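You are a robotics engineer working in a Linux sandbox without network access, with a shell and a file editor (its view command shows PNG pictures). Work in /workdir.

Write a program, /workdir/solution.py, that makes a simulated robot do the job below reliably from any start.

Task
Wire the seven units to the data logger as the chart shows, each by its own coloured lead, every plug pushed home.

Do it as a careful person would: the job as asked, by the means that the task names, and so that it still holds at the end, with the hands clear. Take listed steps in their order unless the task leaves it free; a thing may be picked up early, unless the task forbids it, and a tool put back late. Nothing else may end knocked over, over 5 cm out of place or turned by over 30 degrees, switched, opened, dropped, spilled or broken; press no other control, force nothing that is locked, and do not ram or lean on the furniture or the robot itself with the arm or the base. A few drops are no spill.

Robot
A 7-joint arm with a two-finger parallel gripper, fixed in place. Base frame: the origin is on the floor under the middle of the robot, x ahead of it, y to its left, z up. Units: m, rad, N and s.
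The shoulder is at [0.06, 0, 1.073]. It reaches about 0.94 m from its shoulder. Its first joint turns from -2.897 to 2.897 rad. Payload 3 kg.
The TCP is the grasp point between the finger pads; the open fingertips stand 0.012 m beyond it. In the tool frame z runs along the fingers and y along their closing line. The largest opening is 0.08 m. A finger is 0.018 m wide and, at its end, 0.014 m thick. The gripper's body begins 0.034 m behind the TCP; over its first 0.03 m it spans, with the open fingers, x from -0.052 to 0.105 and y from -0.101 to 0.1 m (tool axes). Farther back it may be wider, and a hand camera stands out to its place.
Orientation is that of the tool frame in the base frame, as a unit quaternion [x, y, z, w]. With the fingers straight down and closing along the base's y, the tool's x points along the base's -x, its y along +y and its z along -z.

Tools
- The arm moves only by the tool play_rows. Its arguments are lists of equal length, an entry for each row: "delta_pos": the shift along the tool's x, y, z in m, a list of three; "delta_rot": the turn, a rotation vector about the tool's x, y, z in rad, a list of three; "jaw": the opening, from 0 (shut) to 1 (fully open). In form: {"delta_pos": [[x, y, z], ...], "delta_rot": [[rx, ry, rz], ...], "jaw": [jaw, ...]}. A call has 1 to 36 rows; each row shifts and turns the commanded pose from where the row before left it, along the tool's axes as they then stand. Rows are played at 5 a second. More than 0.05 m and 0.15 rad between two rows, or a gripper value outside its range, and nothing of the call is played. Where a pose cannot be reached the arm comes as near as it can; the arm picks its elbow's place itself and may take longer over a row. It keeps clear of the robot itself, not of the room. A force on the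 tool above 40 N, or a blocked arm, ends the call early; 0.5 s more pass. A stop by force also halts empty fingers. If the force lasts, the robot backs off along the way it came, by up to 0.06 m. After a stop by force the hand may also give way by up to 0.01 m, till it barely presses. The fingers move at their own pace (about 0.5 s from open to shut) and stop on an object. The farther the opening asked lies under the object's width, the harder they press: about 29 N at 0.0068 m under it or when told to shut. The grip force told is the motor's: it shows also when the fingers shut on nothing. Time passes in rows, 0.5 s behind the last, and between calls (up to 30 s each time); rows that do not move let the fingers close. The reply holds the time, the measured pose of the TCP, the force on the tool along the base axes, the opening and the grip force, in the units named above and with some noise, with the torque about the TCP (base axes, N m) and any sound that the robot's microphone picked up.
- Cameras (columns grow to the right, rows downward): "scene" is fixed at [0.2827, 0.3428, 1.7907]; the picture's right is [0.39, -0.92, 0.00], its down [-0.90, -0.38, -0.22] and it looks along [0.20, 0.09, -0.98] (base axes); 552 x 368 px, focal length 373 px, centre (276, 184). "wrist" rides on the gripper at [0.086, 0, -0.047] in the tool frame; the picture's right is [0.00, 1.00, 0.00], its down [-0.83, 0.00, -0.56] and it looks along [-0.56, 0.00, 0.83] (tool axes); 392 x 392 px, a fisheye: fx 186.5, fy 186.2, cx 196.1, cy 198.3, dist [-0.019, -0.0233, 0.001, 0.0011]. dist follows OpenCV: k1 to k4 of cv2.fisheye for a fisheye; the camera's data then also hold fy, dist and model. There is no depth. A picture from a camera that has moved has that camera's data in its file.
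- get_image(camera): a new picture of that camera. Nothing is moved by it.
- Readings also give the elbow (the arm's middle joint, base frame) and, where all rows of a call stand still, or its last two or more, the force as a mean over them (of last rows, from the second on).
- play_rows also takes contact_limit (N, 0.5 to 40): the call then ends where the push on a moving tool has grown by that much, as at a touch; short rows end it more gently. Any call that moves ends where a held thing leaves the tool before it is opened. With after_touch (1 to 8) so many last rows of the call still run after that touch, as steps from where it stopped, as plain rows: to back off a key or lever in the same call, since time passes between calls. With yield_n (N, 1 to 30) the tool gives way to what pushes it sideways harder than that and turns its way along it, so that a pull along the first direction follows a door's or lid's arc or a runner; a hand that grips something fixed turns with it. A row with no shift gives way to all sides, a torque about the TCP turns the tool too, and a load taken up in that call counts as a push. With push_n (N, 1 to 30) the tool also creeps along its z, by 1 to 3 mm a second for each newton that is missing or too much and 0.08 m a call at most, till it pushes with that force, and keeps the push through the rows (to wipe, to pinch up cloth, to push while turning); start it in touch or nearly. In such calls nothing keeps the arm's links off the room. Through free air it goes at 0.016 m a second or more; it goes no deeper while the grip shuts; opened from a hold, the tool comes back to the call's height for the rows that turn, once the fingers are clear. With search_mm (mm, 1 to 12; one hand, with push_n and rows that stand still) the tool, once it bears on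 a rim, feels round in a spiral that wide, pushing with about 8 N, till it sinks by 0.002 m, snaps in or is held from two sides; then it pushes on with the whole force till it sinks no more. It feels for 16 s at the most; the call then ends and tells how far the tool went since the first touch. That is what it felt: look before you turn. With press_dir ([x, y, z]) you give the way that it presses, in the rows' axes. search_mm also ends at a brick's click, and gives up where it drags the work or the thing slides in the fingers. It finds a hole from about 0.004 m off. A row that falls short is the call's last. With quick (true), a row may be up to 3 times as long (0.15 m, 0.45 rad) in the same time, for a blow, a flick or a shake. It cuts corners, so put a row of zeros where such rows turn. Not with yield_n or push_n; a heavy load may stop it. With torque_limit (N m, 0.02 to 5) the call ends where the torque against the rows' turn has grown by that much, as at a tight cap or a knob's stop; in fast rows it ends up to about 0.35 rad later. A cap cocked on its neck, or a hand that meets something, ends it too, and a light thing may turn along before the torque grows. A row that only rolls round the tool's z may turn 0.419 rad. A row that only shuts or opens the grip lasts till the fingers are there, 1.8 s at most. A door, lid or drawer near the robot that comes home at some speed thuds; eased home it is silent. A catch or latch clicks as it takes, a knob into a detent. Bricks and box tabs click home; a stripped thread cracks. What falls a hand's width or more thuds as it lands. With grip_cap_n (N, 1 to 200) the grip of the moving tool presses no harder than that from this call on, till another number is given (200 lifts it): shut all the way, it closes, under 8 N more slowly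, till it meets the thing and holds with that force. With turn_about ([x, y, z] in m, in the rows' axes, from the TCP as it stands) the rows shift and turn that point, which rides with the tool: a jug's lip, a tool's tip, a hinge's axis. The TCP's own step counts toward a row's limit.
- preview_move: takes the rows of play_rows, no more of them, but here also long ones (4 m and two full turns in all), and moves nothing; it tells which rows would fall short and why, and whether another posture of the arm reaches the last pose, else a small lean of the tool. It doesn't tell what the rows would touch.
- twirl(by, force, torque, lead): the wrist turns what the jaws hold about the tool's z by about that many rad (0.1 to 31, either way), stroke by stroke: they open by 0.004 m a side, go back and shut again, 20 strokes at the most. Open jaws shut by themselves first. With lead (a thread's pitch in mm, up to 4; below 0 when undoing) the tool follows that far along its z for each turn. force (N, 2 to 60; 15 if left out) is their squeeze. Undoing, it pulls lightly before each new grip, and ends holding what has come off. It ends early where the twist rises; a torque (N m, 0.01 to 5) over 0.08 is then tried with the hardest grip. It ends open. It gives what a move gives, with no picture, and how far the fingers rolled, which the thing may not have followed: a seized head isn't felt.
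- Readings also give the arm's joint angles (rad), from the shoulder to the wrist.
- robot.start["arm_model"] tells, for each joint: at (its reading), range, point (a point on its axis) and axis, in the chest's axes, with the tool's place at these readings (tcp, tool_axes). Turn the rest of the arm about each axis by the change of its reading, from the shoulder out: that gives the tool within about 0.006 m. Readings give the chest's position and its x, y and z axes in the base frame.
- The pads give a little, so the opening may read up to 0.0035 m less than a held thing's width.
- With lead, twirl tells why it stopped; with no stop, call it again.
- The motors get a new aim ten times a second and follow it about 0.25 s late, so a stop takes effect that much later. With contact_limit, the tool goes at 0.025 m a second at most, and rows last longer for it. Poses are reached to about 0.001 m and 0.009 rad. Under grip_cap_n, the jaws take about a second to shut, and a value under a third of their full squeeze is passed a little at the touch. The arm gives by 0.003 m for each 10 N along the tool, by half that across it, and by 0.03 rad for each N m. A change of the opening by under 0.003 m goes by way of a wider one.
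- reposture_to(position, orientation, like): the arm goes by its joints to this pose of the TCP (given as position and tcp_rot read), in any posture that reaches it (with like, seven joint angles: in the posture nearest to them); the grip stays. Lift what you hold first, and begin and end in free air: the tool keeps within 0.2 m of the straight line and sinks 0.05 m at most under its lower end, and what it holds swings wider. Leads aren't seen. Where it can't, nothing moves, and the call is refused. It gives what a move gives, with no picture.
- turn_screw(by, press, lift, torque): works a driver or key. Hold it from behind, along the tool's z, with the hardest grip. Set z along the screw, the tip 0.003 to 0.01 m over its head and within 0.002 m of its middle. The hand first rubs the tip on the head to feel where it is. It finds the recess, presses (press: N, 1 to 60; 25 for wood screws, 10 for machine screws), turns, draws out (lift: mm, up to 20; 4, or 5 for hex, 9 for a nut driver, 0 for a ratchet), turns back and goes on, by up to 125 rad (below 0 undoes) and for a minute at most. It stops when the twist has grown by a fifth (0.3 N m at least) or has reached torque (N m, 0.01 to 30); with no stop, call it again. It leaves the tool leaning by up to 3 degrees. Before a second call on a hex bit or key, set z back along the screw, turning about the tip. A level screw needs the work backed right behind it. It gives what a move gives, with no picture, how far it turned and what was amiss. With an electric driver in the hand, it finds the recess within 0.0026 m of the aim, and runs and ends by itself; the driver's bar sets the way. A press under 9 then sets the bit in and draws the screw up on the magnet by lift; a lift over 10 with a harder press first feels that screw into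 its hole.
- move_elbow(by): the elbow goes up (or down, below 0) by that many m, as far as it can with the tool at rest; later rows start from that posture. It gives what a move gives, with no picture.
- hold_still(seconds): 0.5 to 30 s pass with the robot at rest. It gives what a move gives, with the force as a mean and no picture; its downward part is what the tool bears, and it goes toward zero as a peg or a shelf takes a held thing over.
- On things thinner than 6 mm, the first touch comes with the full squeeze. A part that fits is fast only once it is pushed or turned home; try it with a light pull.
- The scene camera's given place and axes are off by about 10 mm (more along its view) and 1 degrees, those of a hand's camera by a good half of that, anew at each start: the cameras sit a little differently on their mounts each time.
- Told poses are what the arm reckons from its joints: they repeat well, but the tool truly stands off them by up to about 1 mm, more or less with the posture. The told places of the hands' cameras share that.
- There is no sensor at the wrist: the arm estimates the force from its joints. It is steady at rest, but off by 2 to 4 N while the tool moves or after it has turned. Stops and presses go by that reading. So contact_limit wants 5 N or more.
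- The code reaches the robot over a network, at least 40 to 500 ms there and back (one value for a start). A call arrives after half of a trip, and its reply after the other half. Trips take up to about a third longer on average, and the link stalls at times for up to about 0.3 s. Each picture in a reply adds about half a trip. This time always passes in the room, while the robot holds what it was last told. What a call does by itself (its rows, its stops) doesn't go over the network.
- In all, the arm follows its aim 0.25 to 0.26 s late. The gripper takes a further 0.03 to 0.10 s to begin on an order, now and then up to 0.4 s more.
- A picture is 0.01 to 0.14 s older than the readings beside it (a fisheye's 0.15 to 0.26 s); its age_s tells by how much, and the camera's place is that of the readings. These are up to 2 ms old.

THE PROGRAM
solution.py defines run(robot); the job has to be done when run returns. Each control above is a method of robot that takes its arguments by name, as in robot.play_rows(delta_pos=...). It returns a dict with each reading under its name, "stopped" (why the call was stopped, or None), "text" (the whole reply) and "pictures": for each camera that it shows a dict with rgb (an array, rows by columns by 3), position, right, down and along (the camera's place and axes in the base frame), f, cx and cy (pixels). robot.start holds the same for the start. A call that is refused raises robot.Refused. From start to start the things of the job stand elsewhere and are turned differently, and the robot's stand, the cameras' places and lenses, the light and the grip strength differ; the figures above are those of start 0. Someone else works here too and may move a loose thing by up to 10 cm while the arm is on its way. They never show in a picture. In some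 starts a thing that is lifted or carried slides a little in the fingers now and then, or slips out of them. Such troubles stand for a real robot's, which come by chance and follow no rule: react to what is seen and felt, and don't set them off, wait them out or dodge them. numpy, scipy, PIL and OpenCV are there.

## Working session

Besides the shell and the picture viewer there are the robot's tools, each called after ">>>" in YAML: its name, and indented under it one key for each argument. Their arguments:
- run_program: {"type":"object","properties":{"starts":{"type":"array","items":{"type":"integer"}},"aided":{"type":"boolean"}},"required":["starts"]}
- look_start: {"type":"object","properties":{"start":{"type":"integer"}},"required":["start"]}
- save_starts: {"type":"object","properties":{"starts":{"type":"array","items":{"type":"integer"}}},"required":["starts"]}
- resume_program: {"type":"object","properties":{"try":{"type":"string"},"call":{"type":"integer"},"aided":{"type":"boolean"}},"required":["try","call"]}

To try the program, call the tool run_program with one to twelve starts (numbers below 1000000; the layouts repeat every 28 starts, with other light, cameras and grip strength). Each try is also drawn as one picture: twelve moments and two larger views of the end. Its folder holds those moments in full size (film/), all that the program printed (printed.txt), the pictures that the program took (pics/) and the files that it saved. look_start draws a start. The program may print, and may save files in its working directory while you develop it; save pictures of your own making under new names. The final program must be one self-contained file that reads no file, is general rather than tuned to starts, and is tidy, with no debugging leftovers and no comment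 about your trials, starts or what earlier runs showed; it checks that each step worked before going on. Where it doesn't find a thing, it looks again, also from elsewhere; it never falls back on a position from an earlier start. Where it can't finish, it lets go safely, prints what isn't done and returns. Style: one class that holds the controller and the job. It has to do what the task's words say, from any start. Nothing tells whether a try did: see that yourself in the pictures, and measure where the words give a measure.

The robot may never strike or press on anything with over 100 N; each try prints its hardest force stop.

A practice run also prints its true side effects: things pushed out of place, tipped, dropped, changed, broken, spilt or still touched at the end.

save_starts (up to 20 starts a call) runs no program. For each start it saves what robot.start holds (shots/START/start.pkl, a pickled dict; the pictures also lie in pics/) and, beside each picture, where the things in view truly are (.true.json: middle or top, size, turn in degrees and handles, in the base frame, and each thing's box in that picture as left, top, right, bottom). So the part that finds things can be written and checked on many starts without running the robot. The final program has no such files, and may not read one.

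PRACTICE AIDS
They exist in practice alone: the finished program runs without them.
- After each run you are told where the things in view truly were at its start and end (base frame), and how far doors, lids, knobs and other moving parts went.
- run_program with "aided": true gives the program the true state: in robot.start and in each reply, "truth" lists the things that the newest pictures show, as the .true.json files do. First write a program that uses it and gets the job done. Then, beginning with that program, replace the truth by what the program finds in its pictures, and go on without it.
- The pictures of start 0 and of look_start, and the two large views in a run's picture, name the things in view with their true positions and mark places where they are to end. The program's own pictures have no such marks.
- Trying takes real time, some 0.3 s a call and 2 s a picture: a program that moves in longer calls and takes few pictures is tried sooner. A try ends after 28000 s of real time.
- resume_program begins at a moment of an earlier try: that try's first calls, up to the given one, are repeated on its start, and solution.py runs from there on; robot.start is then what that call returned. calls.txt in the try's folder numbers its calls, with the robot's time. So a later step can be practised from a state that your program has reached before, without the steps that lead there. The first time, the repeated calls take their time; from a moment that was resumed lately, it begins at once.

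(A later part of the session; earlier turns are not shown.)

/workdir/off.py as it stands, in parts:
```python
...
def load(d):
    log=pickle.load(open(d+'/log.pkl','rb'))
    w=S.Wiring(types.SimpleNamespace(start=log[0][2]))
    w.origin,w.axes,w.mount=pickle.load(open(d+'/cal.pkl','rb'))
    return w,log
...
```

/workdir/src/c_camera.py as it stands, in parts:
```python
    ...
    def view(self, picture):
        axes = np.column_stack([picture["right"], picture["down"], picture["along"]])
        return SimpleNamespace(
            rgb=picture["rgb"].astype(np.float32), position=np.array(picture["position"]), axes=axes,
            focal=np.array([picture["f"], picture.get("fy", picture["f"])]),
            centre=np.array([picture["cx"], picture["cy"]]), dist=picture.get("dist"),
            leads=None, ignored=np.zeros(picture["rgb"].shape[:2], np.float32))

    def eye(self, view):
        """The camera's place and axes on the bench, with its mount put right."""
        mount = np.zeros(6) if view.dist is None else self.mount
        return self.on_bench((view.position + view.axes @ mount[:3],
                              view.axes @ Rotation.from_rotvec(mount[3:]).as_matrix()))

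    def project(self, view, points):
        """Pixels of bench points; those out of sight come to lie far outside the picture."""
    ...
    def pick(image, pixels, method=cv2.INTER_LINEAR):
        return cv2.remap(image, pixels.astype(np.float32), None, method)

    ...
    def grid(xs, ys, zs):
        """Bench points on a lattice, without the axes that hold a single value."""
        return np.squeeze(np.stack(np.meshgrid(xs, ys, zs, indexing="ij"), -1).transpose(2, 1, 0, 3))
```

```bash
cd /workdir && cat src/g_take.py
```

```text
    # ---------------------------------------------------------------- taking a plug

    def clutter(self, view, plug, path):
        """A function that gives what stands in a rectangle on the table, a plug and its own cable aside.

        It gives four areas in mm²: of flat cables, of raised cables, of loose plugs and of fixed things.
        """
        cell, line = 0.001, np.arange(-0.22, 0.22, 0.001)
        ground = self.grid(plug.centre[0] + line, plug.centre[1] + line, 0.005)

        def footprint(other, back, front, margin):
            local = (ground - other.centre)[..., :2] @ other.axes[:2, :2]
            return ((np.abs(local[..., 0]) < LEADS[other.colour].width / 2 + margin)
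                    & (local[..., 1] > -back) & (local[..., 1] < front))

        fixed = ground[..., 1] > -0.001
        flat, loose, lifted = (np.zeros_like(fixed) for _ in range(3))
        for other in view.plugs:
            if other is not plug:
                loose |= footprint(other, BODY / 2 + 0.003, BODY / 2 + LEADS[other.colour].tip, 0.001)
                lifted |= footprint(other, BODY / 2 + 0.03, 0, 0.002)
        for socket, colour in self.filled.items():
            fixed |= footprint(self.seated(socket, colour), BODY / 2 + 0.022, BODY / 2, 0.003)

        own = np.maximum(self.outline(view, [plug]), self.stroke(view, [plug.centre] + [place for place, _ in path], 4))
        masks = dict(self.lead_masks(view))
        masks[plug.colour] = cv2.morphologyEx(masks[plug.colour] * (1 - own), cv2.MORPH_OPEN, np.ones((2, 2)))
        masks["white"] = masks["white"] * (1 - cv2.dilate(self.outline(view, [plug], slice(4, 5)), np.ones((3, 3))))
        raised = 0.3 * (self.project(view, ground)[..., 0] < 0)
        for colour, mask in masks.items():
            away = np.min([np.hypot(ground[..., 0] - socket.x, ground[..., 1]) for socket in self.chart[colour]
                           if socket in self.filled] + [np.ones(fixed.shape)], 0)
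            height = np.interp(away, *ARCH)
            lead = np.uint8(self.pick(mask, self.project(view, np.dstack([ground[..., :2], height]))) > 0.5)
            flat |= (lead > 0) & (height < 0.012)
            loose |= cv2.morphologyEx(lead, cv2.MORPH_OPEN, cv2.getStructuringElement(cv2.MORPH_ELLIPSE, (11, 11))) > 0
            raised = np.maximum(raised, cv2.dilate(lead * (height >= 0.012) * height / 0.03, np.ones((4, 4))))
        astride = flat & footprint(plug, BODY / 2 + SLEEVE, BODY / 2 + LEADS[plug.colour].tip, -0.003)
        astride = cv2.dilate(cv2.erode(np.uint8(astride), np.ones((2, 2))), np.ones((31, 31)))
        layers = np.dstack([flat, np.maximum(raised, flat * np.maximum(0.7 * astride, 0.4 * lifted)), loose, fixed])
        layers = layers.astype(np.float32)

        def areas(centre, heading, across, along):
            spots = centre + self.grid(np.arange(*across, cell), np.arange(*along, cell), 0.0) @ self.level(heading).T
            return self.pick(layers, (spots - ground[0, 0])[..., :2] / cell).sum((0, 1))

        return areas

    def hand_fits(self, place, heading):
        """Whether the hand, with its fingers down on the table, stays clear of the devices and their plugs."""
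        sine, cosine = abs(np.sin(heading)), np.cos(heading)
        need = 0.004 + 0.1 * sine + max(0.022 * cosine, -0.11 * cosine)
        if any(abs(socket.x - place[0]) < 0.13 for socket in self.filled):
            need += 0.035 * sine
        return abs(heading) < 2.2 and -place[1] > need

    def rate_grip(self, areas, place, heading, width, skew, play, run=0.0):
        """What it costs to close the fingers on something that lies on the table, sliding up to it by a run."""
        gap = (width + 0.022 * abs(np.sin(skew))) / 2 + play
        span = -gap - FINGER, gap + FINGER
        flat, raised, loose, fixed = areas(place - run * self.forward(heading), heading + skew, span, (-0.009, 0.013))
        cost = 6 * skew ** 2 + 0.3 * (play < 0.004) + raised / 15 + (loose + fixed) / 3
        if run:
            swept = areas(place, heading, span, (0.013 - run, 0.013))
            cost += 0.4 + 10 * run + swept @ (0, 1 / 150, 1 / 80, 1 / 3)
            flat += swept[0]
        cost += flat / 8 if width < 0.006 else min(flat / 20, 1)
        cost += sum(2 * (np.linalg.norm((place - spot)[:2]) < reach) for spot, reach in self.missed)
        return Grip(cost, place, heading + skew, width, 2 * gap, flat > 8 and width > 0.006, run)

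    def plan_grip(self, plug, areas):
        """The least hindered way to grip a plug for plugging it in, or None."""
        kind, heading, grips = LEADS[plug.colour], self.heading(plug.axes), []
        for run in (0, 0.02, 0.035, 0.05):
            ends = -BODY / 2 - run, BODY / 2 + kind.tip - run
            covered = areas(plug.centre, heading, (-kind.width / 2, kind.width / 2), ends)[1]
            for skew, back, play, shift in product((0, -0.15, 0.15, -0.3, 0.3, -0.45, 0.45), (0.0025, 0, 0.006),
                                                   (0.005, 0.003), (0, -0.0015, 0.0015)):
                place = plug.centre + plug.axes @ [shift, -back, 0]
                if all(self.hand_fits(place - way * plug.axes[:, 1], heading + skew) for way in (0, run)):
                    grip = self.rate_grip(areas, place, heading, kind.width, skew, play, run)
                    extra = covered / 20 + 100 * abs(back - 0.0025) + 200 * abs(shift)
                    grips.append(grip._replace(cost=grip.cost + extra))
        return min(grips, key=lambda grip: grip.cost, default=None)

    def plan_hold(self, plug, path, areas):
        """The least hindered hold by which a plug can be drawn out: on its tip, body, sleeve or cable."""
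        heading, kind = self.heading(plug.axes), LEADS[plug.colour]
        holds = [(plug.centre - back * plug.axes[:, 1], heading, size, extra) for back, size, extra in (
            (0.003, kind.width, 0), (0.009, kind.width, 0), (0.014, kind.width, 0.3), (0.026, 0.008, 0.5),
            (-0.013, kind.width, 1.5), (-0.025, kind.mouth[0] - 0.001, 2))]
        holds += [(place, heading, 0.0045, 0.5 + 0.04 * i) for i, (place, heading) in enumerate(path)]
        grips = []
        for (place, heading, size, extra), skew, reverse in product(holds, (0, -0.25, 0.25, -0.5, 0.5), (0, 1)):
            facing = (heading + np.pi * (1 + reverse)) % (2 * np.pi) - np.pi
            if self.hand_fits(place, facing + skew) and place[1] > TABLE_FRONT and place[0] < TABLE_END:
                grip = self.rate_grip(areas, place, facing, size, skew, 0.0035)
                behind = areas(place, heading, (-0.018, 0.018), (-0.035, -0.009))
                grips.append((grip._replace(cost=grip.cost + extra + reverse + behind @ (0, 1 / 100, 1 / 60, 1 / 60)), reverse))
        return min(grips, key=lambda hold: hold[0].cost, default=(None, 0))

    def lower(self, place):
        """Lower the open fingers gently; gives by how much something stopped them short."""
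        self.move((place + 0.018 * UP, None, 0.012))
        if self.move((place, None, SLOW), contact_limit=6):
            return 0.0
        short = self.place[2] - place[2]
        self.move((np.r_[place[:2], self.place[2] + 0.001], None, SLOW))
        return short

    def look_again(self, view, plug, grip, tilt):
        """The plug as it is seen from close over a grip."""
        self.travel(np.r_[grip.place[:2], 0.08], self.hand(grip.heading, tilt), jaw=0.06, rest=2)
        others = [other for other in view.plugs if other is not plug]
        near = self.look()
        found = self.fit_plug([view, near], plug, [0.004, 0.004, 0.004, 0.1, 0, 0.1], others)
        self.note("near", near, plug, found)
        if found.match < plug.match - 0.35 or np.linalg.norm((found.centre - plug.centre)[:2]) > 0.008:
            raise self.Failed(f"the {plug.colour} plug no longer lies where it did")
        return found

    def take(self, view, plug, grip, tilt):
        """Grip a plug; gives its pose in the tool's axes."""
        kind = LEADS[plug.colour]
        self.missed.append((grip.place, 0.005))
        found = self.look_again(view, plug, grip, tilt)
        raised = max(found.centre[2] - kind.height / 2 - 0.0015, 0)
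        place = np.r_[(grip.place + found.centre - plug.centre)[:2], GRIP_Z + max(raised, 0.0035 * grip.shallow)]
        run = grip.run * self.forward(self.heading(found.axes))
        self.move((place - run + 0.055 * UP, None, FAST), jaw=grip.opening)
        if self.lower(place - run) > (0.002 if grip.shallow else 0.0055):
            raise self.Failed(f"something lies in the way of the fingers at the {plug.colour} plug")
        if grip.run and not self.move((self.place + run, None, SLOW), contact_limit=8):
            self.move((np.r_[(place - run)[:2], self.place[2]], None, SLOW))
            raise self.Failed(f"the fingers could not slide up to the {plug.colour} plug")
        self.move(jaw=0, rest=1)
        if self.reply["width"] > kind.width + 0.001 and not grip.shallow:
            self.move(jaw=grip.opening, rest=1)
            self.move((place + 0.004 * UP, None, SLOW))
            self.move(jaw=0, rest=1)
        centre = (np.r_[found.centre[:2], kind.height / 2 + raised] - self.place) @ self.turn
        upright, on_side = self.holds(kind.width), self.holds(kind.height)
        if grip.run and (upright or on_side):
            self.move((self.place + 0.003 * UP - run, None, 0.008))
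        if not upright:
            why = f"the fingers closed to {self.reply['width']:.4f} m on the {plug.colour} plug"
            if on_side:
                self.missed.pop()
                self.turn_over(plug)
            raise self.Failed(why)
        self.missed.pop()
        return Plug(plug.colour, centre * [1, 0, 1], self.turn.T @ self.level(grip.heading), 1)

    def turn_over(self, plug):
        """Tip a plug that is held by its narrow side on to its broad side."""
        here = self.place
        spot = np.r_[here[0], min(here[1], -0.14), CARRY_Z]
        for _ in range(2):
            self.side = -self.side
            axes = Rotation.from_rotvec(0.85 * self.side * AHEAD).as_matrix() @ self.hand()
            if self.reaches(spot, axes):
                break
        self.move((here + 0.025 * UP, None, 0.012), (spot, self.hand(), 0.02), (spot, axes, 0.02))
        self.move(jaw=0.04, rest=3)
        self.move((spot + 0.04 * UP, axes, 0.02), (spot + 0.04 * UP, self.hand(), 0.02))
        self.lying = [plug._replace(centre=spot)] + [other for other in self.lying if other is not plug]

    def holds(self, size):
        return abs(self.reply["width"] - (size - 0.0008)) < 0.001

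    def let_go(self):
        """Open a little and rise clear."""
        self.move(jaw=max(self.reply["width"] + 0.005, 0.013, self.jaw * 0.08), rest=2)
        away = -self.turn[:, 2] / -self.turn[2, 2]
        self.move((self.place + 0.012 * away - 0.003 * AHEAD, None, 0.013),
                  (self.place + max(0.09 - self.place[2], 0.012) * away - 0.003 * AHEAD, None, 0.025))

    def clearing(self, plug, areas, length):
        """A place near a plug with room for the fingers, where it can be laid by a hold this far behind it."""
        def cost(spot):
            hold = spot - length * AHEAD
            taut = max([np.hypot(hold[0] - socket.x, hold[1]) + length - 0.4
                        for socket, colour in self.filled.items() if colour == plug.colour] + [0])
            away = np.linalg.norm((spot - plug.centre)[:2])
            return (areas(spot, 0, (-0.033, 0.033), (-0.025, 0.03)) @ [1 / 150, 1 / 60, 1 / 30, 1 / 30]
                    + areas(hold, 0, (-0.022, 0.022), (-0.012, 0.012)) @ [0, 1 / 100, 1 / 30, 1 / 30]
                    + 100 * taut + 12 * away + 100 * max(TABLE_FRONT - hold[1], 0) + 60 * max(0.04 - away, 0)
                    + sum(30 * max(0.06 - np.linalg.norm(spot - before), 0) for before in self.laid))

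        spots = self.grid(np.clip(plug.centre[0] + np.arange(-0.11, 0.115, 0.01), -0.5, 0.32),
                          np.arange(-0.2, -0.075, 0.01), 0.0)
        return min(spots.reshape(-1, 3), key=cost)

    def cable_offset(self, colour, grip):
        """How far a cable runs beside a grip, as seen from close by."""
        view, across = self.look(), np.arange(-0.006, 0.0062, 0.0005)
        spots = grip.place + self.grid(across, np.arange(-0.004, 0.0045, 0.001), 0.0) @ self.level(grip.heading).T
        shown = self.pick(self.lead_masks(view)[colour], self.project(view, spots)).mean(0)
        if shown.max() < 0.3:
            raise self.Failed(f"the {colour} cable no longer lies where it did")
        return self.level(grip.heading)[:, 0] * (shown @ across) / shown.sum()

    def draw_out(self, view, plug, grip, reverse, areas):
        """Lift a plug out of the clutter and lay it down, pointing at the faces, where the fingers have room."""
        length = np.linalg.norm((grip.place - plug.centre)[:2])
        if length < 0.03:
            length = (plug.centre - grip.place) @ plug.axes[:, 1]
        goal = self.clearing(plug, areas, length)
        self.note("draw", view, plug, grip, reverse, goal)
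        self.missed.append((grip.place, 0.012))
        if length < 0.027:
            shift = self.look_again(view, plug, grip, 0.05).centre - plug.centre
        else:
            self.travel(np.r_[grip.place[:2], 0.08], self.hand(grip.heading, 0.05), jaw=0.06, rest=2)
            shift = self.cable_offset(plug.colour, grip)
        place = np.r_[(grip.place + shift)[:2], PINCH_Z + 0.004 * grip.shallow]
        self.move((place + 0.055 * UP, None, FAST), jaw=grip.opening)
        if self.lower(place) > 0.004:
            raise self.Failed(f"something lies in the way of the fingers at the {plug.colour} lead")
        self.move(jaw=0, rest=1)
        if not max(0.0015, grip.width - 0.007) < self.reply["width"] < grip.width + 0.003:
            raise self.Failed(f"the fingers closed to {self.reply['width']:.4f} m on the {plug.colour} lead")
        self.missed.pop()
        pointing = (grip.heading + np.pi * (1 + reverse)) % (2 * np.pi) - np.pi
        heading = np.clip(grip.heading - pointing, -2.1, 2.1)
        trail = self.forward(pointing + heading - grip.heading)
        back = self.place + 0.018 * UP - 0.03 * (length > 0) * self.forward(pointing)
        back[1] = min(back[1], self.place[1])
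        down = np.r_[(goal - length * trail)[:2], PINCH_Z + 0.007]
        while not self.hand_fits(down, heading):
            down[1] -= 0.01
        high = 0.06 + 0.7 * abs(length)
        self.move((self.place + 0.004 * UP, None, SLOW), (back, None, 0.012), (np.r_[back[:2], high], None, 0.02),
                  (np.r_[(down + (0.01 + length / 2) * trail)[:2], high], self.hand(heading, 0.05), 0.02),
                  (down + 0.012 * UP + 0.008 * trail, None, 0.012))
        self.move((down, None, SLOW), contact_limit=6)
        self.let_go()
        self.laid.append(goal)
        self.lying = [plug._replace(centre=down + length * trail)] + [p for p in self.lying if p is not plug]
```

```bash
cd /workdir && cat src/h_insert.py src/j_job.py src/zdev.py src/x2.py mk.sh brief.sh off.py seq.py tr.py t19.py
```

```text
    # ---------------------------------------------------------------- plugging in

    @staticmethod
    def seated(socket, colour):
        return Plug(colour, np.array([socket.x, -BODY / 2, SOCKET_Z]), np.eye(3), 1)

    def stance(self, socket):
        """The hand's tilt, and the roll of a round plug, with which the arm reaches a socket."""
        stances = [(TILT, 0), (0.34, 0)] + [(0.34, roll) for roll in (-0.12, -0.22, -0.32) if socket.kind.round]
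        for tilt, roll in stances:
            axes = Rotation.from_rotvec(roll * AHEAD).as_matrix() @ self.hand(0, tilt)
            if self.reaches([socket.x, -0.002, SOCKET_Z + 0.01], axes):
                break
        return tilt, roll

    @staticmethod
    def carrying(held, centre, roll):
        """The tool's pose that puts the held plug at a place, pointing at the faces."""
        axes = Rotation.from_rotvec(roll * AHEAD).as_matrix() @ held.axes.T
        return centre - axes @ held.centre, axes

    def carry(self, held, socket, roll):
        """Bring the held plug close before a socket."""
        here = self.place
        home, axes = self.carrying(held, self.seated(socket, held.colour).centre, roll)
        goal = home - (socket.kind.tip + 0.007) * AHEAD
        self.move((np.r_[here[:2], 0.04], None, 0.015), (np.r_[here[0], min(here[1], -0.07), CARRY_Z], None, 0.025),
                  (np.r_[goal[0], -0.07, CARRY_Z], axes, 0.03), (np.r_[goal[:2], CARRY_Z], None, 0.02),
                  (goal, None, 0.012), rest=2)
        if self.reply["stopped"] or not self.holds(socket.kind.width):
            raise self.Failed(f"the {held.colour} plug slipped or caught on its way")

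    def push(self, depth, limit):
        """Push straight ahead, up to a depth or a force."""
        self.move((np.r_[self.place[0], depth, self.place[2]], None, 0.001), contact_limit=limit)

    def regrip(self, socket, depth, tilt, roll):
        """Grip a plug that stands in a socket, its middle at this depth, anew and square."""
        turn = Rotation.from_rotvec(roll * AHEAD).as_matrix()
        place = np.array([socket.x, depth, SOCKET_Z]) + turn @ [0, -0.003, 0.009]
        self.move(jaw=socket.kind.width + 0.006, rest=2)
        self.move((place, turn @ self.hand(0, tilt), SLOW), contact_limit=8)
        self.move(jaw=0, rest=1)
        if not self.holds(socket.kind.width):
            raise self.Failed(f"the fingers found no plug in {socket.name}")

    def insert(self, held, socket, tilt, roll):
        """Put the held plug into the socket before it and push it home."""
        self.note("in hand", self.look(), held, socket)
        home, axes = self.carrying(held, self.seated(socket, held.colour).centre, roll)
        tip, heard = socket.kind.tip, len(self.sounds)

        def snapped():
            return "snap" in self.sounds[heard:]

        self.move((home - (tip + 0.003) * AHEAD, axes, 0.004))
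        self.push(home[1] + 0.003, 10)
        self.note("entry", home, snapped())
        if not snapped() and self.measured_place()[1] < home[1] - tip + 0.0035:
            self.move((home - (tip + 0.001) * AHEAD, axes, 0.004))
            self.move(rest=2, push_n=15, search_mm=4, press_dir=(AHEAD @ self.turn).tolist())
            self.aim = self.measured()
            self.note("search", home, snapped())
            if not snapped() and self.place[1] < home[1] - tip + 0.003:
                self.move((self.place - 0.015 * AHEAD, None, SLOW))
                raise self.Failed(f"the {held.colour} plug did not find the mouth of {socket.name}")
        if not snapped():
            self.move((self.place - 0.001 * AHEAD, None, 0.002))
            self.push(home[1] + 0.008, 24)
            self.note("press", home, snapped())
        if not snapped():
            self.move((self.place - 0.001 * AHEAD, None, 0.002))
            self.regrip(socket, min(self.place[1] - home[1], 0) - BODY / 2, tilt, roll)
            self.push(self.place[1] + 0.015, 28)
            self.note("regrip", home, snapped())
        if not snapped():
            self.move((self.place - 0.025 * AHEAD, None, 0.003))
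            raise self.Failed(f"the {held.colour} plug did not go home in {socket.name}")
        self.move((self.place - 0.0005 * AHEAD, None, 0.002))
        self.let_go()
        self.filled[socket] = held.colour

    def press_home(self, socket, depth):
        """Push home a plug that stands out of its socket, its middle at this depth."""
        tilt, roll = self.stance(socket)
        turn = Rotation.from_rotvec(roll * AHEAD).as_matrix()
        above = np.array([socket.x, depth, SOCKET_Z]) + turn @ [0, -0.008, 0.032]
        self.travel(above, turn @ self.hand(0, tilt), jaw=socket.kind.width + 0.006)
        self.regrip(socket, depth, tilt, roll)
        self.push(self.place[1] - depth - BODY / 2 + 0.006, 24)
        self.note("regrip", np.array([socket.x, -0.017, 0.049]), "snap" in self.sounds)
        self.move((self.place - 0.0005 * AHEAD, None, 0.002))
        self.let_go()

    def put_down(self):
        """Lay down whatever the fingers hold, back from the faces, and rise clear."""
        if self.jaw == 0 and self.reply["width"] > 0.002 and self.place[2] > 0.028:
            here = self.place
            things = [plug.centre for plug in self.lying] + [[socket.x, -0.1, 0] for socket in self.filled]
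            spots = self.grid(np.clip(here[0] + np.arange(-0.06, 0.065, 0.01), -0.5, 0.32), min(here[1], -0.11), 0.0)
            spot = max(spots, key=lambda spot: min([np.linalg.norm(spot - thing) for thing in things] + [0.06])
                       - 0.2 * abs(spot[0] - here[0]))
            self.move((np.r_[here[:2], CARRY_Z], None, 0.015), (spot + CARRY_Z * UP, self.hand(), 0.02),
                      (spot + 0.035 * UP, None, 0.012))
            self.move((spot + (GRIP_Z + 0.004) * UP, None, SLOW), contact_limit=6)
        self.let_go()

    # ---------------------------------------------------------------- the job

    def open_ends(self, colour):
        return sorted((socket for socket in self.chart[colour] if socket not in self.filled), key=lambda end: end.x)

    def course(self, colour):
        """Points along the V in which a lead will come to lie."""
        left, right = sorted(socket.x for socket in self.chart[colour])
        depth = 0.045 + np.sqrt(0.22 ** 2 - min(right - left, 0.4) ** 2 / 4)
        corners = np.array([[left, 0], [left, -0.048], [(left + right) / 2, -depth], [right, -0.048], [right, 0]])
        return np.vstack([np.linspace(a, b, 30) for a, b in zip(corners, corners[1:])])

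    def plan_order(self):
        """The order of the leads in which each is least hindered by those before it and those after it."""
        harm = dict.fromkeys(permutations(LEADS, 2), 0.0)
        for x, y in STATIONS:
            view = self.look_down(x, y)
            for plug in view.plugs:
                if min(STATIONS, key=lambda station: abs(station[0] - plug.centre[0]))[0] != x:
                    continue
                beside = plug.centre + self.grid(np.arange(-0.025, 0.025, 0.001), np.arange(-0.014, 0.02, 0.001), 0.0) @ plug.axes.T
                path = np.array([[place + step * self.forward(heading) for step in (0, 0.001, 0.002, 0.003)]
                                 for place, heading in self.trace(view, plug) or [(plug.centre, 0)]])
                for other, mask in self.lead_masks(view).items():
                    if other != plug.colour:
                        crowd, crossings = (self.pick(mask, self.project(view, spots)).sum() for spots in (beside, path))
                        harm[plug.colour, other] += min(crowd / 300, 0.6) + 0.25 * crossings / 4.5
                        gap = np.linalg.norm(self.course(other) - plug.centre[:2], axis=1).min()
                        harm[other, plug.colour] += np.interp(gap, (0.015, 0.035, 0.07), (1, 0.3, 0))
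        order = min(permutations(LEADS), key=lambda order: sum(harm[pair] for pair in combinations(order, 2)))
        self.note("order", order, {pair: harm[pair] for pair in combinations(order, 2) if harm[pair] > 0.2})
        return order

    def plug_one(self, colour):
        """One attempt to put a free plug of the lead into one of its open sockets, or to free a plug for that."""
        view, plugs = self.seek(colour)
        plugs, ends = sorted(plugs, key=lambda plug: plug.centre[0]), self.open_ends(colour)
        if len(plugs) < len(ends):
            ends = [max(ends, key=lambda end: abs(end.x - plugs[0].centre[0]))]
        options = []
        for plug, socket in zip(plugs, ends):
            path = self.trace(view, plug)
            areas = self.clutter(view, plug, path)
            far = 10 * abs(socket.x - plug.centre[0]) - 10 * max(0.8 - plug.match, 0)
            grip, (hold, reverse) = self.plan_grip(plug, areas), self.plan_hold(plug, path, areas)
            self.note("plan", view, plug, grip, hold, socket)
            options += [(grip.cost - far, plug, socket, grip, None)] if grip else []
            options += [(hold.cost + 3 + 1.5 * len(self.laid) - far, plug, socket, hold, (reverse, areas))] if hold else []
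        if not options:
            raise self.Failed(f"the {colour} lead offers no hold")
        _, plug, socket, grip, drawing = min(options, key=lambda option: option[0])
        if drawing:
            return self.draw_out(view, plug, grip, *drawing)
        tilt, roll = self.stance(socket)
        held = self.take(view, plug, grip, tilt)
        self.lying = [other for other in self.lying if other is not plug]
        self.carry(held, socket, roll)
        self.insert(held, socket, tilt, roll)
        self.laid, self.missed = [], []

    def sight_plugs(self):
        """Each socket that is to hold a plug, with that plug as it is seen."""
        seen = {}
        for x in SEAT_STATIONS:
            near = [socket for socket in self.filled if min(SEAT_STATIONS, key=lambda at: abs(at - socket.x)) == x]
            view = self.hover([x, -0.06, 0.18], 0.1) if near else None
            for socket in near:
                home = self.seated(socket, self.filled[socket])
                face = self.grid(socket.x + np.linspace(-0.04, 0.04, 5), 0.0, [0, SOCKET_Z, HOUSING_Z])
                view.ignored = self.shape(view, [face]) * (1 - self.outline(view, [home]))
                seen[socket] = self.fit_plug([view], home, [0.0005, 0.004, 0.001, 0.02, 0, 0])
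                self.note("seat", view, socket, seen[socket])
        return seen

    def inspect(self):
        """Look at the plugs in their sockets: push home those that stand out, strike off those that are gone."""
        self.sounds = []
        for socket, plug in self.sight_plugs().items():
            try:
                if plug.match < 0.3:
                    raise self.Failed(f"the {plug.colour} plug has come out of {socket.name}")
                if plug.centre[1] < -BODY / 2 - 0.0024:
                    self.press_home(socket, plug.centre[1])
            except self.Failed as why:
                print(why)
                self.put_down()
                del self.filled[socket]
                self.lying.append(plug._replace(centre=plug.centre - 0.06 * AHEAD))

    def wire(self, colour):
        self.laid, self.missed = [], []
        for _ in range(10):
            if "pop" in self.sounds:
                self.inspect()
            if not self.open_ends(colour):
                return
            try:
                self.plug_one(colour)
            except self.Failed as why:
                print(why)
                self.put_down()
                if isinstance(why, self.Lost):
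                    return

    def work(self):
        self.find_devices()
        self.note("found")
        order = self.plan_order()
        for _ in range(3):
            for colour in order:
                self.wire(colour)
            self.inspect()
            if len(self.filled) == 2 * len(self.chart):
                break


import pickle, time, traceback, copy
np.set_printoptions(suppress=True, linewidth=200)
mm=lambda p: (np.asarray(p)*1000).round(1).tolist()
class Rec:
    def __init__(s, robot):
        s.r = robot; s.start = robot.start; s.Refused = robot.Refused; s.log = [('start', {}, robot.start)]; s.notes=[]
    def __getattr__(s, name):
        def call(**kw):
            r = getattr(s.r, name)(**kw); s.log.append((name, kw, r))
            if r.get('stopped') and name == 'play_rows' and 'contact_limit' not in kw: print(f'   [{len(s.log)-1}] t={r["time_s"]} stop:', r['stopped'][:80], r['wrist_force'])
            if name=='play_rows' and ('heard: pop' in r['text'] or 'thud' in r['text']): print(f'   [{len(s.log)-1}] HEARD',[l for l in r['text'].splitlines() if l.startswith('heard')])
            return r
        return call
    def save(s): pickle.dump(s.log, open('log.pkl', 'wb')); pickle.dump(s.notes, open('notes.pkl', 'wb'))
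class Dev(Wiring):
    def look(s,camera='wrist'):
        v=super().look(camera); v.n=len(s.robot.log)-1; v.pose=(s.place,s.turn); return v
    def true(s,colour):
        out=[]
        for t in s.reply.get('truth',[]):
            if t['name']==colour+' plug':
                y=np.radians(t['yaw']+90);h=np.array([np.cos(y),np.sin(y),0])@s.axes
                out.append((mm((np.array(t['centre'])-s.origin)@s.axes),round(np.degrees(np.arctan2(-h[0],h[1]))),t.get('tilt')))
        return out
    def note(s,what,*a):
        n=len(s.robot.log)-1; F=(np.array(s.reply['wrist_force'])@s.axes).round(1).tolist(); t=f'[{n}] t={s.reply["time_s"]:.0f}'
        plain=lambda x: x.n if isinstance(x,SimpleNamespace) else tuple(plain(y) for y in x) if isinstance(x,tuple) else x
        s.robot.notes.append((what,n,[plain(x) for x in a],(s.place,s.turn),[(k.name,c) for k,c in s.filled.items()]))
        G=lambda g,p: None if g is None else f"c{g.cost:.1f} h{np.degrees(g.heading):.0f} d{np.linalg.norm((g.place-p.centre)[:2])*1000:.0f}"+' sh'*bool(g.shallow)+f' RUN{g.run*1000:.0f}'*bool(g.run)
        if what=='found':
            pickle.dump((s.origin,s.axes,s.mount),open('cal.pkl','wb')); print('frame',s.origin.round(4),'mount',mm(s.mount))
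        if what=='order': print('order',a[0],{k:round(float(v),1) for k,v in a[1].items()})
        if what=='plan':
            v,p,g,h,k=a; print(t,f'{p.colour}->{k.name} at',mm(p.centre[:2]),round(np.degrees(s.heading(p.axes))),'m%.2f'%p.match,'grip',G(g,p),'hold',G(h,p))
        if what=='draw':
            v,p,g,r,goal=a; print('   DRAW',t,p.colour,mm(p.centre[:2]),G(g,p),'rev'*r,'to',mm(goal[:2]))
        if what=='near':
            v,p,q=a; print('     near',mm((q.centre-p.centre)@p.axes),'pitch %.0f'%np.degrees(np.arcsin(q.axes[2,1])),'m%.2f'%q.match)
        if what=='in hand':
            v,h,k=a; c=s.place+s.turn@h.centre
            print('     hand',k.name,'w',s.reply['width'],[(np.round(np.array(x[0])-c*1000,1).tolist(),x[2]) for x in s.true(h.colour) if np.linalg.norm(np.array(x[0])-c*1000)<20])
        if what in('entry','search','press','regrip'):
            print('    ',what,mm(s.measured_place()-a[0]),'snap' if a[1] else '',F)
        if what=='seat':
            v,k,q=a; print('     seat',k.name,mm(q.centre-[k.x,-BODY/2,SOCKET_Z]),'m%.2f'%q.match)
def run(robot):
    rec=Rec(robot); w=Dev(rec)
    try:
        w.work()
        print('FILLED',len(w.filled),'t',w.reply['time_s'])
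        for y,z,t in ((-0.06,0.2,0.6),(-0.1,0.24,0.45)):
            w.travel([0,y,z],w.hand(0,t),jaw=0.08,rest=2); w.look()
    except Exception: traceback.print_exc(file=__import__('sys').stdout)
    finally: rec.save()
#!/bin/bash
cd /workdir; cat src/[a-w]_*.py src/zdev.py src/$1.py > solution.py; python3 -m py_compile solution.py
#!/bin/bash
# brief.sh RUN : only the unusual lines
f=runs/$1/dev.txt; [ -f $f ] || f=runs/$1/printed.txt
grep -v "^     seat \|^     near\|^     entry\|^     hand\|press .*snap\|grip c0\.[0-9]\|it sank and bears" $f | cut -c1-170 | awk '{k=$0; if (k!=p) print; p=k}'
from geo import *
import solution as S, types, sys, time
def load(d):
    log=pickle.load(open(d+'/log.pkl','rb'))
    w=S.Wiring(types.SimpleNamespace(start=log[0][2]))
    w.origin,w.axes,w.mount=pickle.load(open(d+'/cal.pkl','rb'))
    return w,log
def hdg(axes): return np.degrees(np.arctan2(-axes[0,1],axes[1,1]))
def draw(w,v,plugs,sc=3,img=None):
    im=cv2.resize(np.clip(v.rgb[...,::-1] if img is None else img,0,255).astype(np.uint8),None,fx=sc,fy=sc,interpolation=cv2.INTER_CUBIC)
    for p in plugs:
        for part in w.plug_parts(p.colour)[1:3]:
            c=(w.project(v,p.centre+part@p.axes.T)+0.5)*sc-0.5
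            cv2.polylines(im,[(cv2.convexHull(c.astype(np.float32))*16).astype(np.int32)],True,(255,255,0),1,cv2.LINE_AA,4)
    return im
COL={'red':(0,0,255),'green':(0,200,0),'yellow':(0,255,255),'blue':(255,80,0),'white':(255,255,255),'purple':(200,0,160),'orange':(0,128,255)}
def maskimg(w,v): return sum(m[...,None]*np.array(COL[c],np.float32) for c,m in w.lead_masks(v).items())
mm=lambda p:(np.asarray(p)*1000).round(1).tolist()
def notes(d): return pickle.load(open(d+'/notes.pkl','rb'))
def P(t): return S.Plug(*t)
def truth(w,r,colour,near):
    best=None
    for t in r.get('truth',[]):
        if t['name']==colour+' plug':
            c=(np.array(t['centre'])-w.origin)@w.axes
            if np.linalg.norm(c-near)<0.02: best=(c,t)
    return best
from off import *
d=sys.argv[1]; a,b=int(sys.argv[2]),int(sys.argv[3]); mode=sys.argv[4] if len(sys.argv)>4 else 'top'
w,log=load(d)
ims=[]
for n,(name,kw,r) in enumerate(log):
    if name!='get_image' or not a<=n<=b or 'wrist' not in r['pictures']: continue
    v=w.view(r['pictures']['wrist']); e=w.eye(v)[0]
    if mode=='top':
        if e[2]<0.17: continue
        g=w.grid(e[0]+np.arange(-0.26,0.26,0.001),np.arange(0.04,-0.33,-0.001),0.005)
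        im=w.pick(v.rgb,w.project(v,g))[...,::-1].clip(0,255).astype(np.uint8).copy()
    else: im=cv2.resize(v.rgb[::-1,::-1,::-1][70:].clip(0,255).astype(np.uint8),None,fx=1.3,fy=1.3).copy()
    cv2.putText(im,f'{n} x={e[0]*1000:.0f}',(5,im.shape[0]-8),0,0.6,(0,255,255),2); ims.append(im)
C=4
while len(ims)%C: ims.append(ims[0]*0)
cv2.imwrite('v/a.png',np.vstack([np.hstack(ims[i:i+C]) for i in range(0,len(ims),C)][:5]))
print(len(ims))
from off import *
d=sys.argv[1]; a,b=int(sys.argv[2]),int(sys.argv[3]); cols=sys.argv[4:]
w,log=load(d)
mm=lambda p:(np.asarray(p)*1000).round().astype(int).tolist()
for n,(name,kw,r) in enumerate(log):
    if not a<=n<=b or name=='preview_move': continue
    out=[]
    for t in r.get('truth',[]):
        if t['name'].endswith('plug') and t['name'].split()[0] in cols:
            y=np.radians(t['yaw']+90);h=np.array([np.cos(y),np.sin(y),0])@w.axes
            out.append((t['name'][0],mm((np.array(t['centre'])-w.origin)@w.axes),round(np.degrees(np.arctan2(-h[0],h[1]))),t.get('tilt')))
    s=''
    if 'position' in r: s=f"{mm((np.array(r['position'])-w.origin)@w.axes)} F{(np.array(r['wrist_force'])@w.axes).round().astype(int).tolist()} w{r['width']*1000:.1f}"
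    print(n,name[:4],s,(r.get('stopped') or '')[:45],[l for l in r['text'].split('\n') if l.startswith('heard')] or '',out)
from off import *
SO={k.name:k for k in S.UNITS+S.PORTS}
def show(w,v,c):
    v.plugs=[q for k in S.LEADS if w.open_ends(k) for q in w.lying_plugs(v,k)[:len(w.open_ends(k))]]
    out=[]
    for p in [q for q in v.plugs if q.colour==c]:
        t=time.time(); path=w.trace(v,p); A=w.clutter(v,p,path); g=w.plan_grip(p,A); h,rev=w.plan_hold(p,path,A)
        goal=None if h is None else w.clearing(p,A,np.linalg.norm((h.place-p.centre)[:2]))
        L=[x.cell_contents for x in A.__closure__ if getattr(x.cell_contents,'dtype',0)==np.float32][0]; L=np.dstack([L[...,0],L[...,1],L[...,2:].max(2)])
        G=w.grid(p.centre[0]+np.arange(-0.22,0.22,0.001),p.centre[1]+np.arange(-0.22,0.22,0.001),0.005)
        im=w.pick(v.rgb,w.project(v,G))[...,::-1]*0.8
        im=np.hstack([im,L*200]).clip(0,255).astype(np.uint8)
        im=cv2.resize(im,None,fx=2,fy=2,interpolation=cv2.INTER_NEAREST)
        px=lambda q:((q-G[0,0])[...,:2]*2000)
        for off in (0,880):
            for q,col in ((g,(0,255,0)),(h,(0,255,255))):
                if q is None: continue
                for sg in (-1,1):
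                    R=np.array([[sg*q.opening/2,-.009,0],[sg*(q.opening/2+.014),-.009,0],[sg*(q.opening/2+.014),.009,0],[sg*q.opening/2,.009,0]])@w.level(q.heading).T+q.place
                    cv2.polylines(im,[(px(R)+[off,0]).astype(np.int32)],True,col,1); cv2.polylines(im,[(px(R-q.run*p.axes[:,1])+[off,0]).astype(np.int32)],True,col,1)
            for pt,_ in path: cv2.circle(im,tuple((px(pt)+[off,0]).astype(int).tolist()),1,(255,255,255),1)
            if goal is not None: cv2.circle(im,tuple((px(goal)+[off,0]).astype(int).tolist()),8,(255,255,255),2)
        im=np.hstack([im[120:640,200:680],im[120:640,1080:1560]])[::-1].copy()
        cv2.putText(im,f"{c} grip {'-' if g is None else round(float(g.cost),1)} hold {'-' if h is None else round(float(h.cost),1)} rev{rev} {time.time()-t:.1f}s",(5,20),0,0.6,(255,255,255),2)
        out.append(im)
    return out
if __name__=='__main__':
    ims=[]
    for a in sys.argv[1:]:
        d,n,c=a.split(':'); n=int(n); d='runs/'+d
        w,log=load(d); N=notes(d); fl=[x for x in N if x[1]>=n]; fl=(fl[0] if fl else N[-1])[4]
        w.filled={SO[k]:x for k,x in fl}
        ims+=show(w,w.view(log[n][2]['pictures']['wrist']),c)
    while len(ims)%2: ims.append(ims[0]*0)
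    cv2.imwrite('v/a.png',np.vstack([np.hstack(ims[i:i+2]) for i in range(0,len(ims),2)]))
```

View /workdir/start0/pics/000_scene.png

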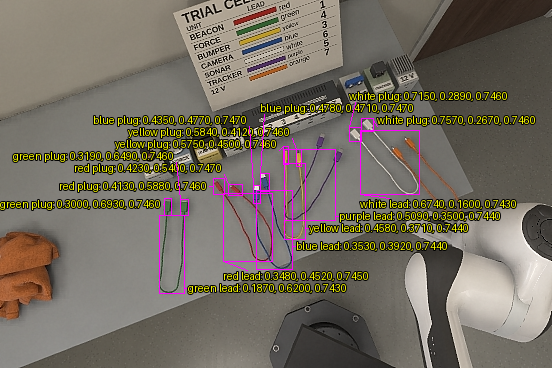

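```bash
cd /workdir && ls runs runs/012_start2 && cat geo.py | head -40 && python3 -c "
from off import *
ims=[]
for s in (2,3,4,17):
    w,log=load(f'runs/012_start{s}')
    g=[r for n,k,r in log if n=='get_image'][-2:]
    ims.append(np.vstack([cv2.resize(r['pictures']['wrist']['rgb'][::-1,::-1,::-1],None,fx=1.2,fy=1.2) for r in g]))
cv2.imwrite('v/a.png',np.hstack(ims))
"
```

```text
runs:
003_start0
004_start0
005_start0
006_start0
007_start0
008_start1
008_start10
008_start14
008_start17
009_start0
009_start17
010_start17
011_start0
011_start17
011_start3
011_start8
012_start1
012_start17
012_start2
012_start3
012_start4
012_start5
012_start6
012_start7

runs/012_start2:
cal.pkl
calls.txt
film
film.png
log.pkl
notes.pkl
pics
printed.txt
solution.py
import numpy as np, cv2, pickle, json
def ray(c,u,v):
    x=(np.asarray(u,float)-c['cx'])/c['f']; y=(np.asarray(v,float)-c['cy'])/c.get('fy',c['f'])
    if c.get('model')=='fisheye':
        rd=np.hypot(x,y); th=rd.copy(); k=c['dist']
        for _ in range(10):
            t2=th*th; th=th-(th*(1+t2*(k[0]+t2*(k[1]+t2*(k[2]+t2*k[3]))))-rd)/(1+t2*(3*k[0]+t2*(5*k[1]+t2*(7*k[2]+9*t2*k[3]))))
        s=np.sin(th)/np.maximum(rd,1e-9); d=np.stack([x*s,y*s,np.cos(th)],-1)
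    else: d=np.stack([x,y,np.ones_like(x)],-1)
    return d@np.array([c['right'],c['down'],c['along']])
def hit(c,u,v,z):
    d=ray(c,u,v); p=np.array(c['position']); return p+d*((z-p[2])/d[...,2])[...,None]
def proj(c,P):
    q=(np.asarray(P,float)-np.array(c['position']))@np.array([c['right'],c['down'],c['along']]).T
    if c.get('model')=='fisheye':
        r=np.hypot(q[...,0],q[...,1]); th=np.arctan2(r,q[...,2]); k=c['dist'];t2=th*th
        s=th*(1+t2*(k[0]+t2*(k[1]+t2*(k[2]+t2*k[3]))))/np.maximum(r,1e-9)
    else: s=1/q[...,2]
    return np.stack([c['cx']+c['f']*q[...,0]*s,c['cy']+c.get('fy',c['f'])*q[...,1]*s],-1)
from scipy.spatial.transform import Rotation as Rot
np.set_printoptions(suppress=True,linewidth=200)
def corr(c,x):
    c=dict(c);R=np.array([c['right'],c['down'],c['along']]).T
    c['position']=c['position']+R@x[:3];R=R@Rot.from_rotvec(x[3:6]).as_matrix()
    c['right'],c['down'],c['along']=R.T
    return c
up=np.array([0,0,1.])
```

View /workdir/v/a.png

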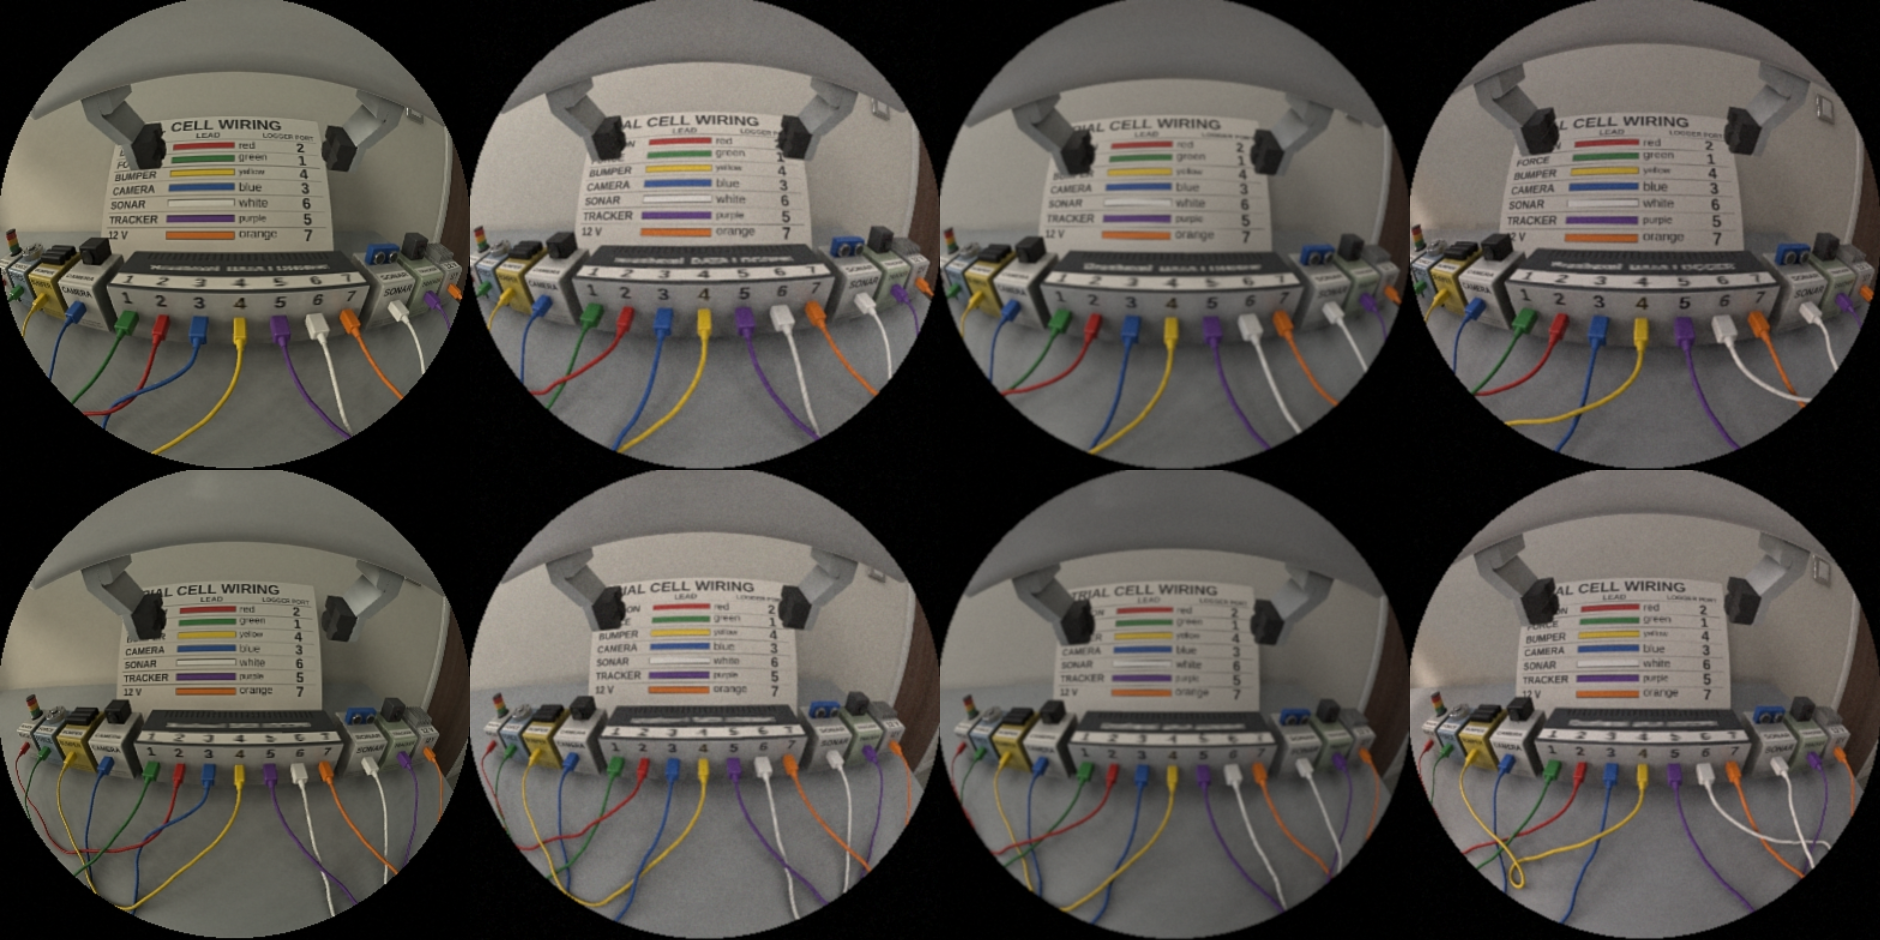

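```bash
cd /workdir && python3 -c "
from off import *
import PIL; print(PIL.__version__, cv2.__version__)
w,log=load('runs/012_start2')
print({t['name'] for n,k,r in log for t in r.get('truth',[])})
ims=[]
from scipy.optimize import minimize
for s in ('012_start2','012_start3','012_start4','012_start17','012_start5','012_start6','011_start0','011_start8'):
    w,log=load(f'runs/{s}')
    g=[w.view(r['pictures']['wrist']) for n,k,r in log if n=='get_image'][-2:]
    def rect(v,y,sl,xs=np.arange(-0.08,0.12,0.001),zs=np.arange(0.24,0.1,-0.001)):
        G=w.grid(xs,y,zs); G[...,1]+=sl*(G[...,2]-0.17)
        return w.pick(v.rgb,w.project(v,G),cv2.INTER_CUBIC)
    best=max((np.corrcoef(rect(g[0],y,sl).ravel(),rect(g[1],y,sl).ravel())[0,1],y,sl) for y in np.arange(0.1,0.25,0.003) for sl in np.arange(-0.1,0.4,0.03))
    print(s,best,w.eye(g[0])[0])
    ims.append(rect(g[0],0.16,0.0,np.arange(-0.23,0.23,0.001),np.arange(0.34,0.0,-0.001)))
cv2.imwrite('v/a.png',np.vstack([np.hstack(ims[:4]),np.hstack(ims[4:])])[...,::-1])
"
```

```text
12.3.0 4.12.0
{'red plug', 'green lead', 'purple lead', 'red lead', 'blue lead', 'blue plug', 'white plug', 'white lead', 'yellow plug', 'green plug', 'yellow lead'}
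012_start2 (np.float64(0.9128319323913612), np.float64(0.24700000000000014), np.float64(0.38)) [-0.00537981 -0.16098414  0.19610845]
012_start3 (np.float64(0.9335843537622959), np.float64(0.22600000000000012), np.float64(0.38)) [-0.00177185 -0.16515117  0.19080216]
012_start4 (np.float64(0.9481342468368859), np.float64(0.23800000000000013), np.float64(0.38)) [ 0.00092504 -0.16034254  0.19755715]
012_start17 (np.float64(0.9374493472291469), np.float64(0.22900000000000012), np.float64(0.38)) [ 0.00122853 -0.15456698  0.18706686]
012_start5 (np.float64(0.8334552291704432), np.float64(0.23800000000000013), np.float64(0.38)) [-0.00522834 -0.15493747  0.19139531]
012_start6 (np.float64(0.9449703860381236), np.float64(0.22600000000000012), np.float64(0.38)) [-0.00324154 -0.1506185   0.19060369]
011_start0 (np.float64(0.943686491397686), np.float64(0.24100000000000013), np.float64(0.38)) [-0.00205451 -0.15157124  0.18356517]
011_start8 (np.float64(0.9073170851737159), np.float64(0.24400000000000013), np.float64(0.38)) [-0.00529757 -0.15321622  0.19117007][ WARN:0@40.481] global loadsave.cpp:1063 imwrite_ Unsupported depth image for selected encoder is fallbacked to CV_8U.
```

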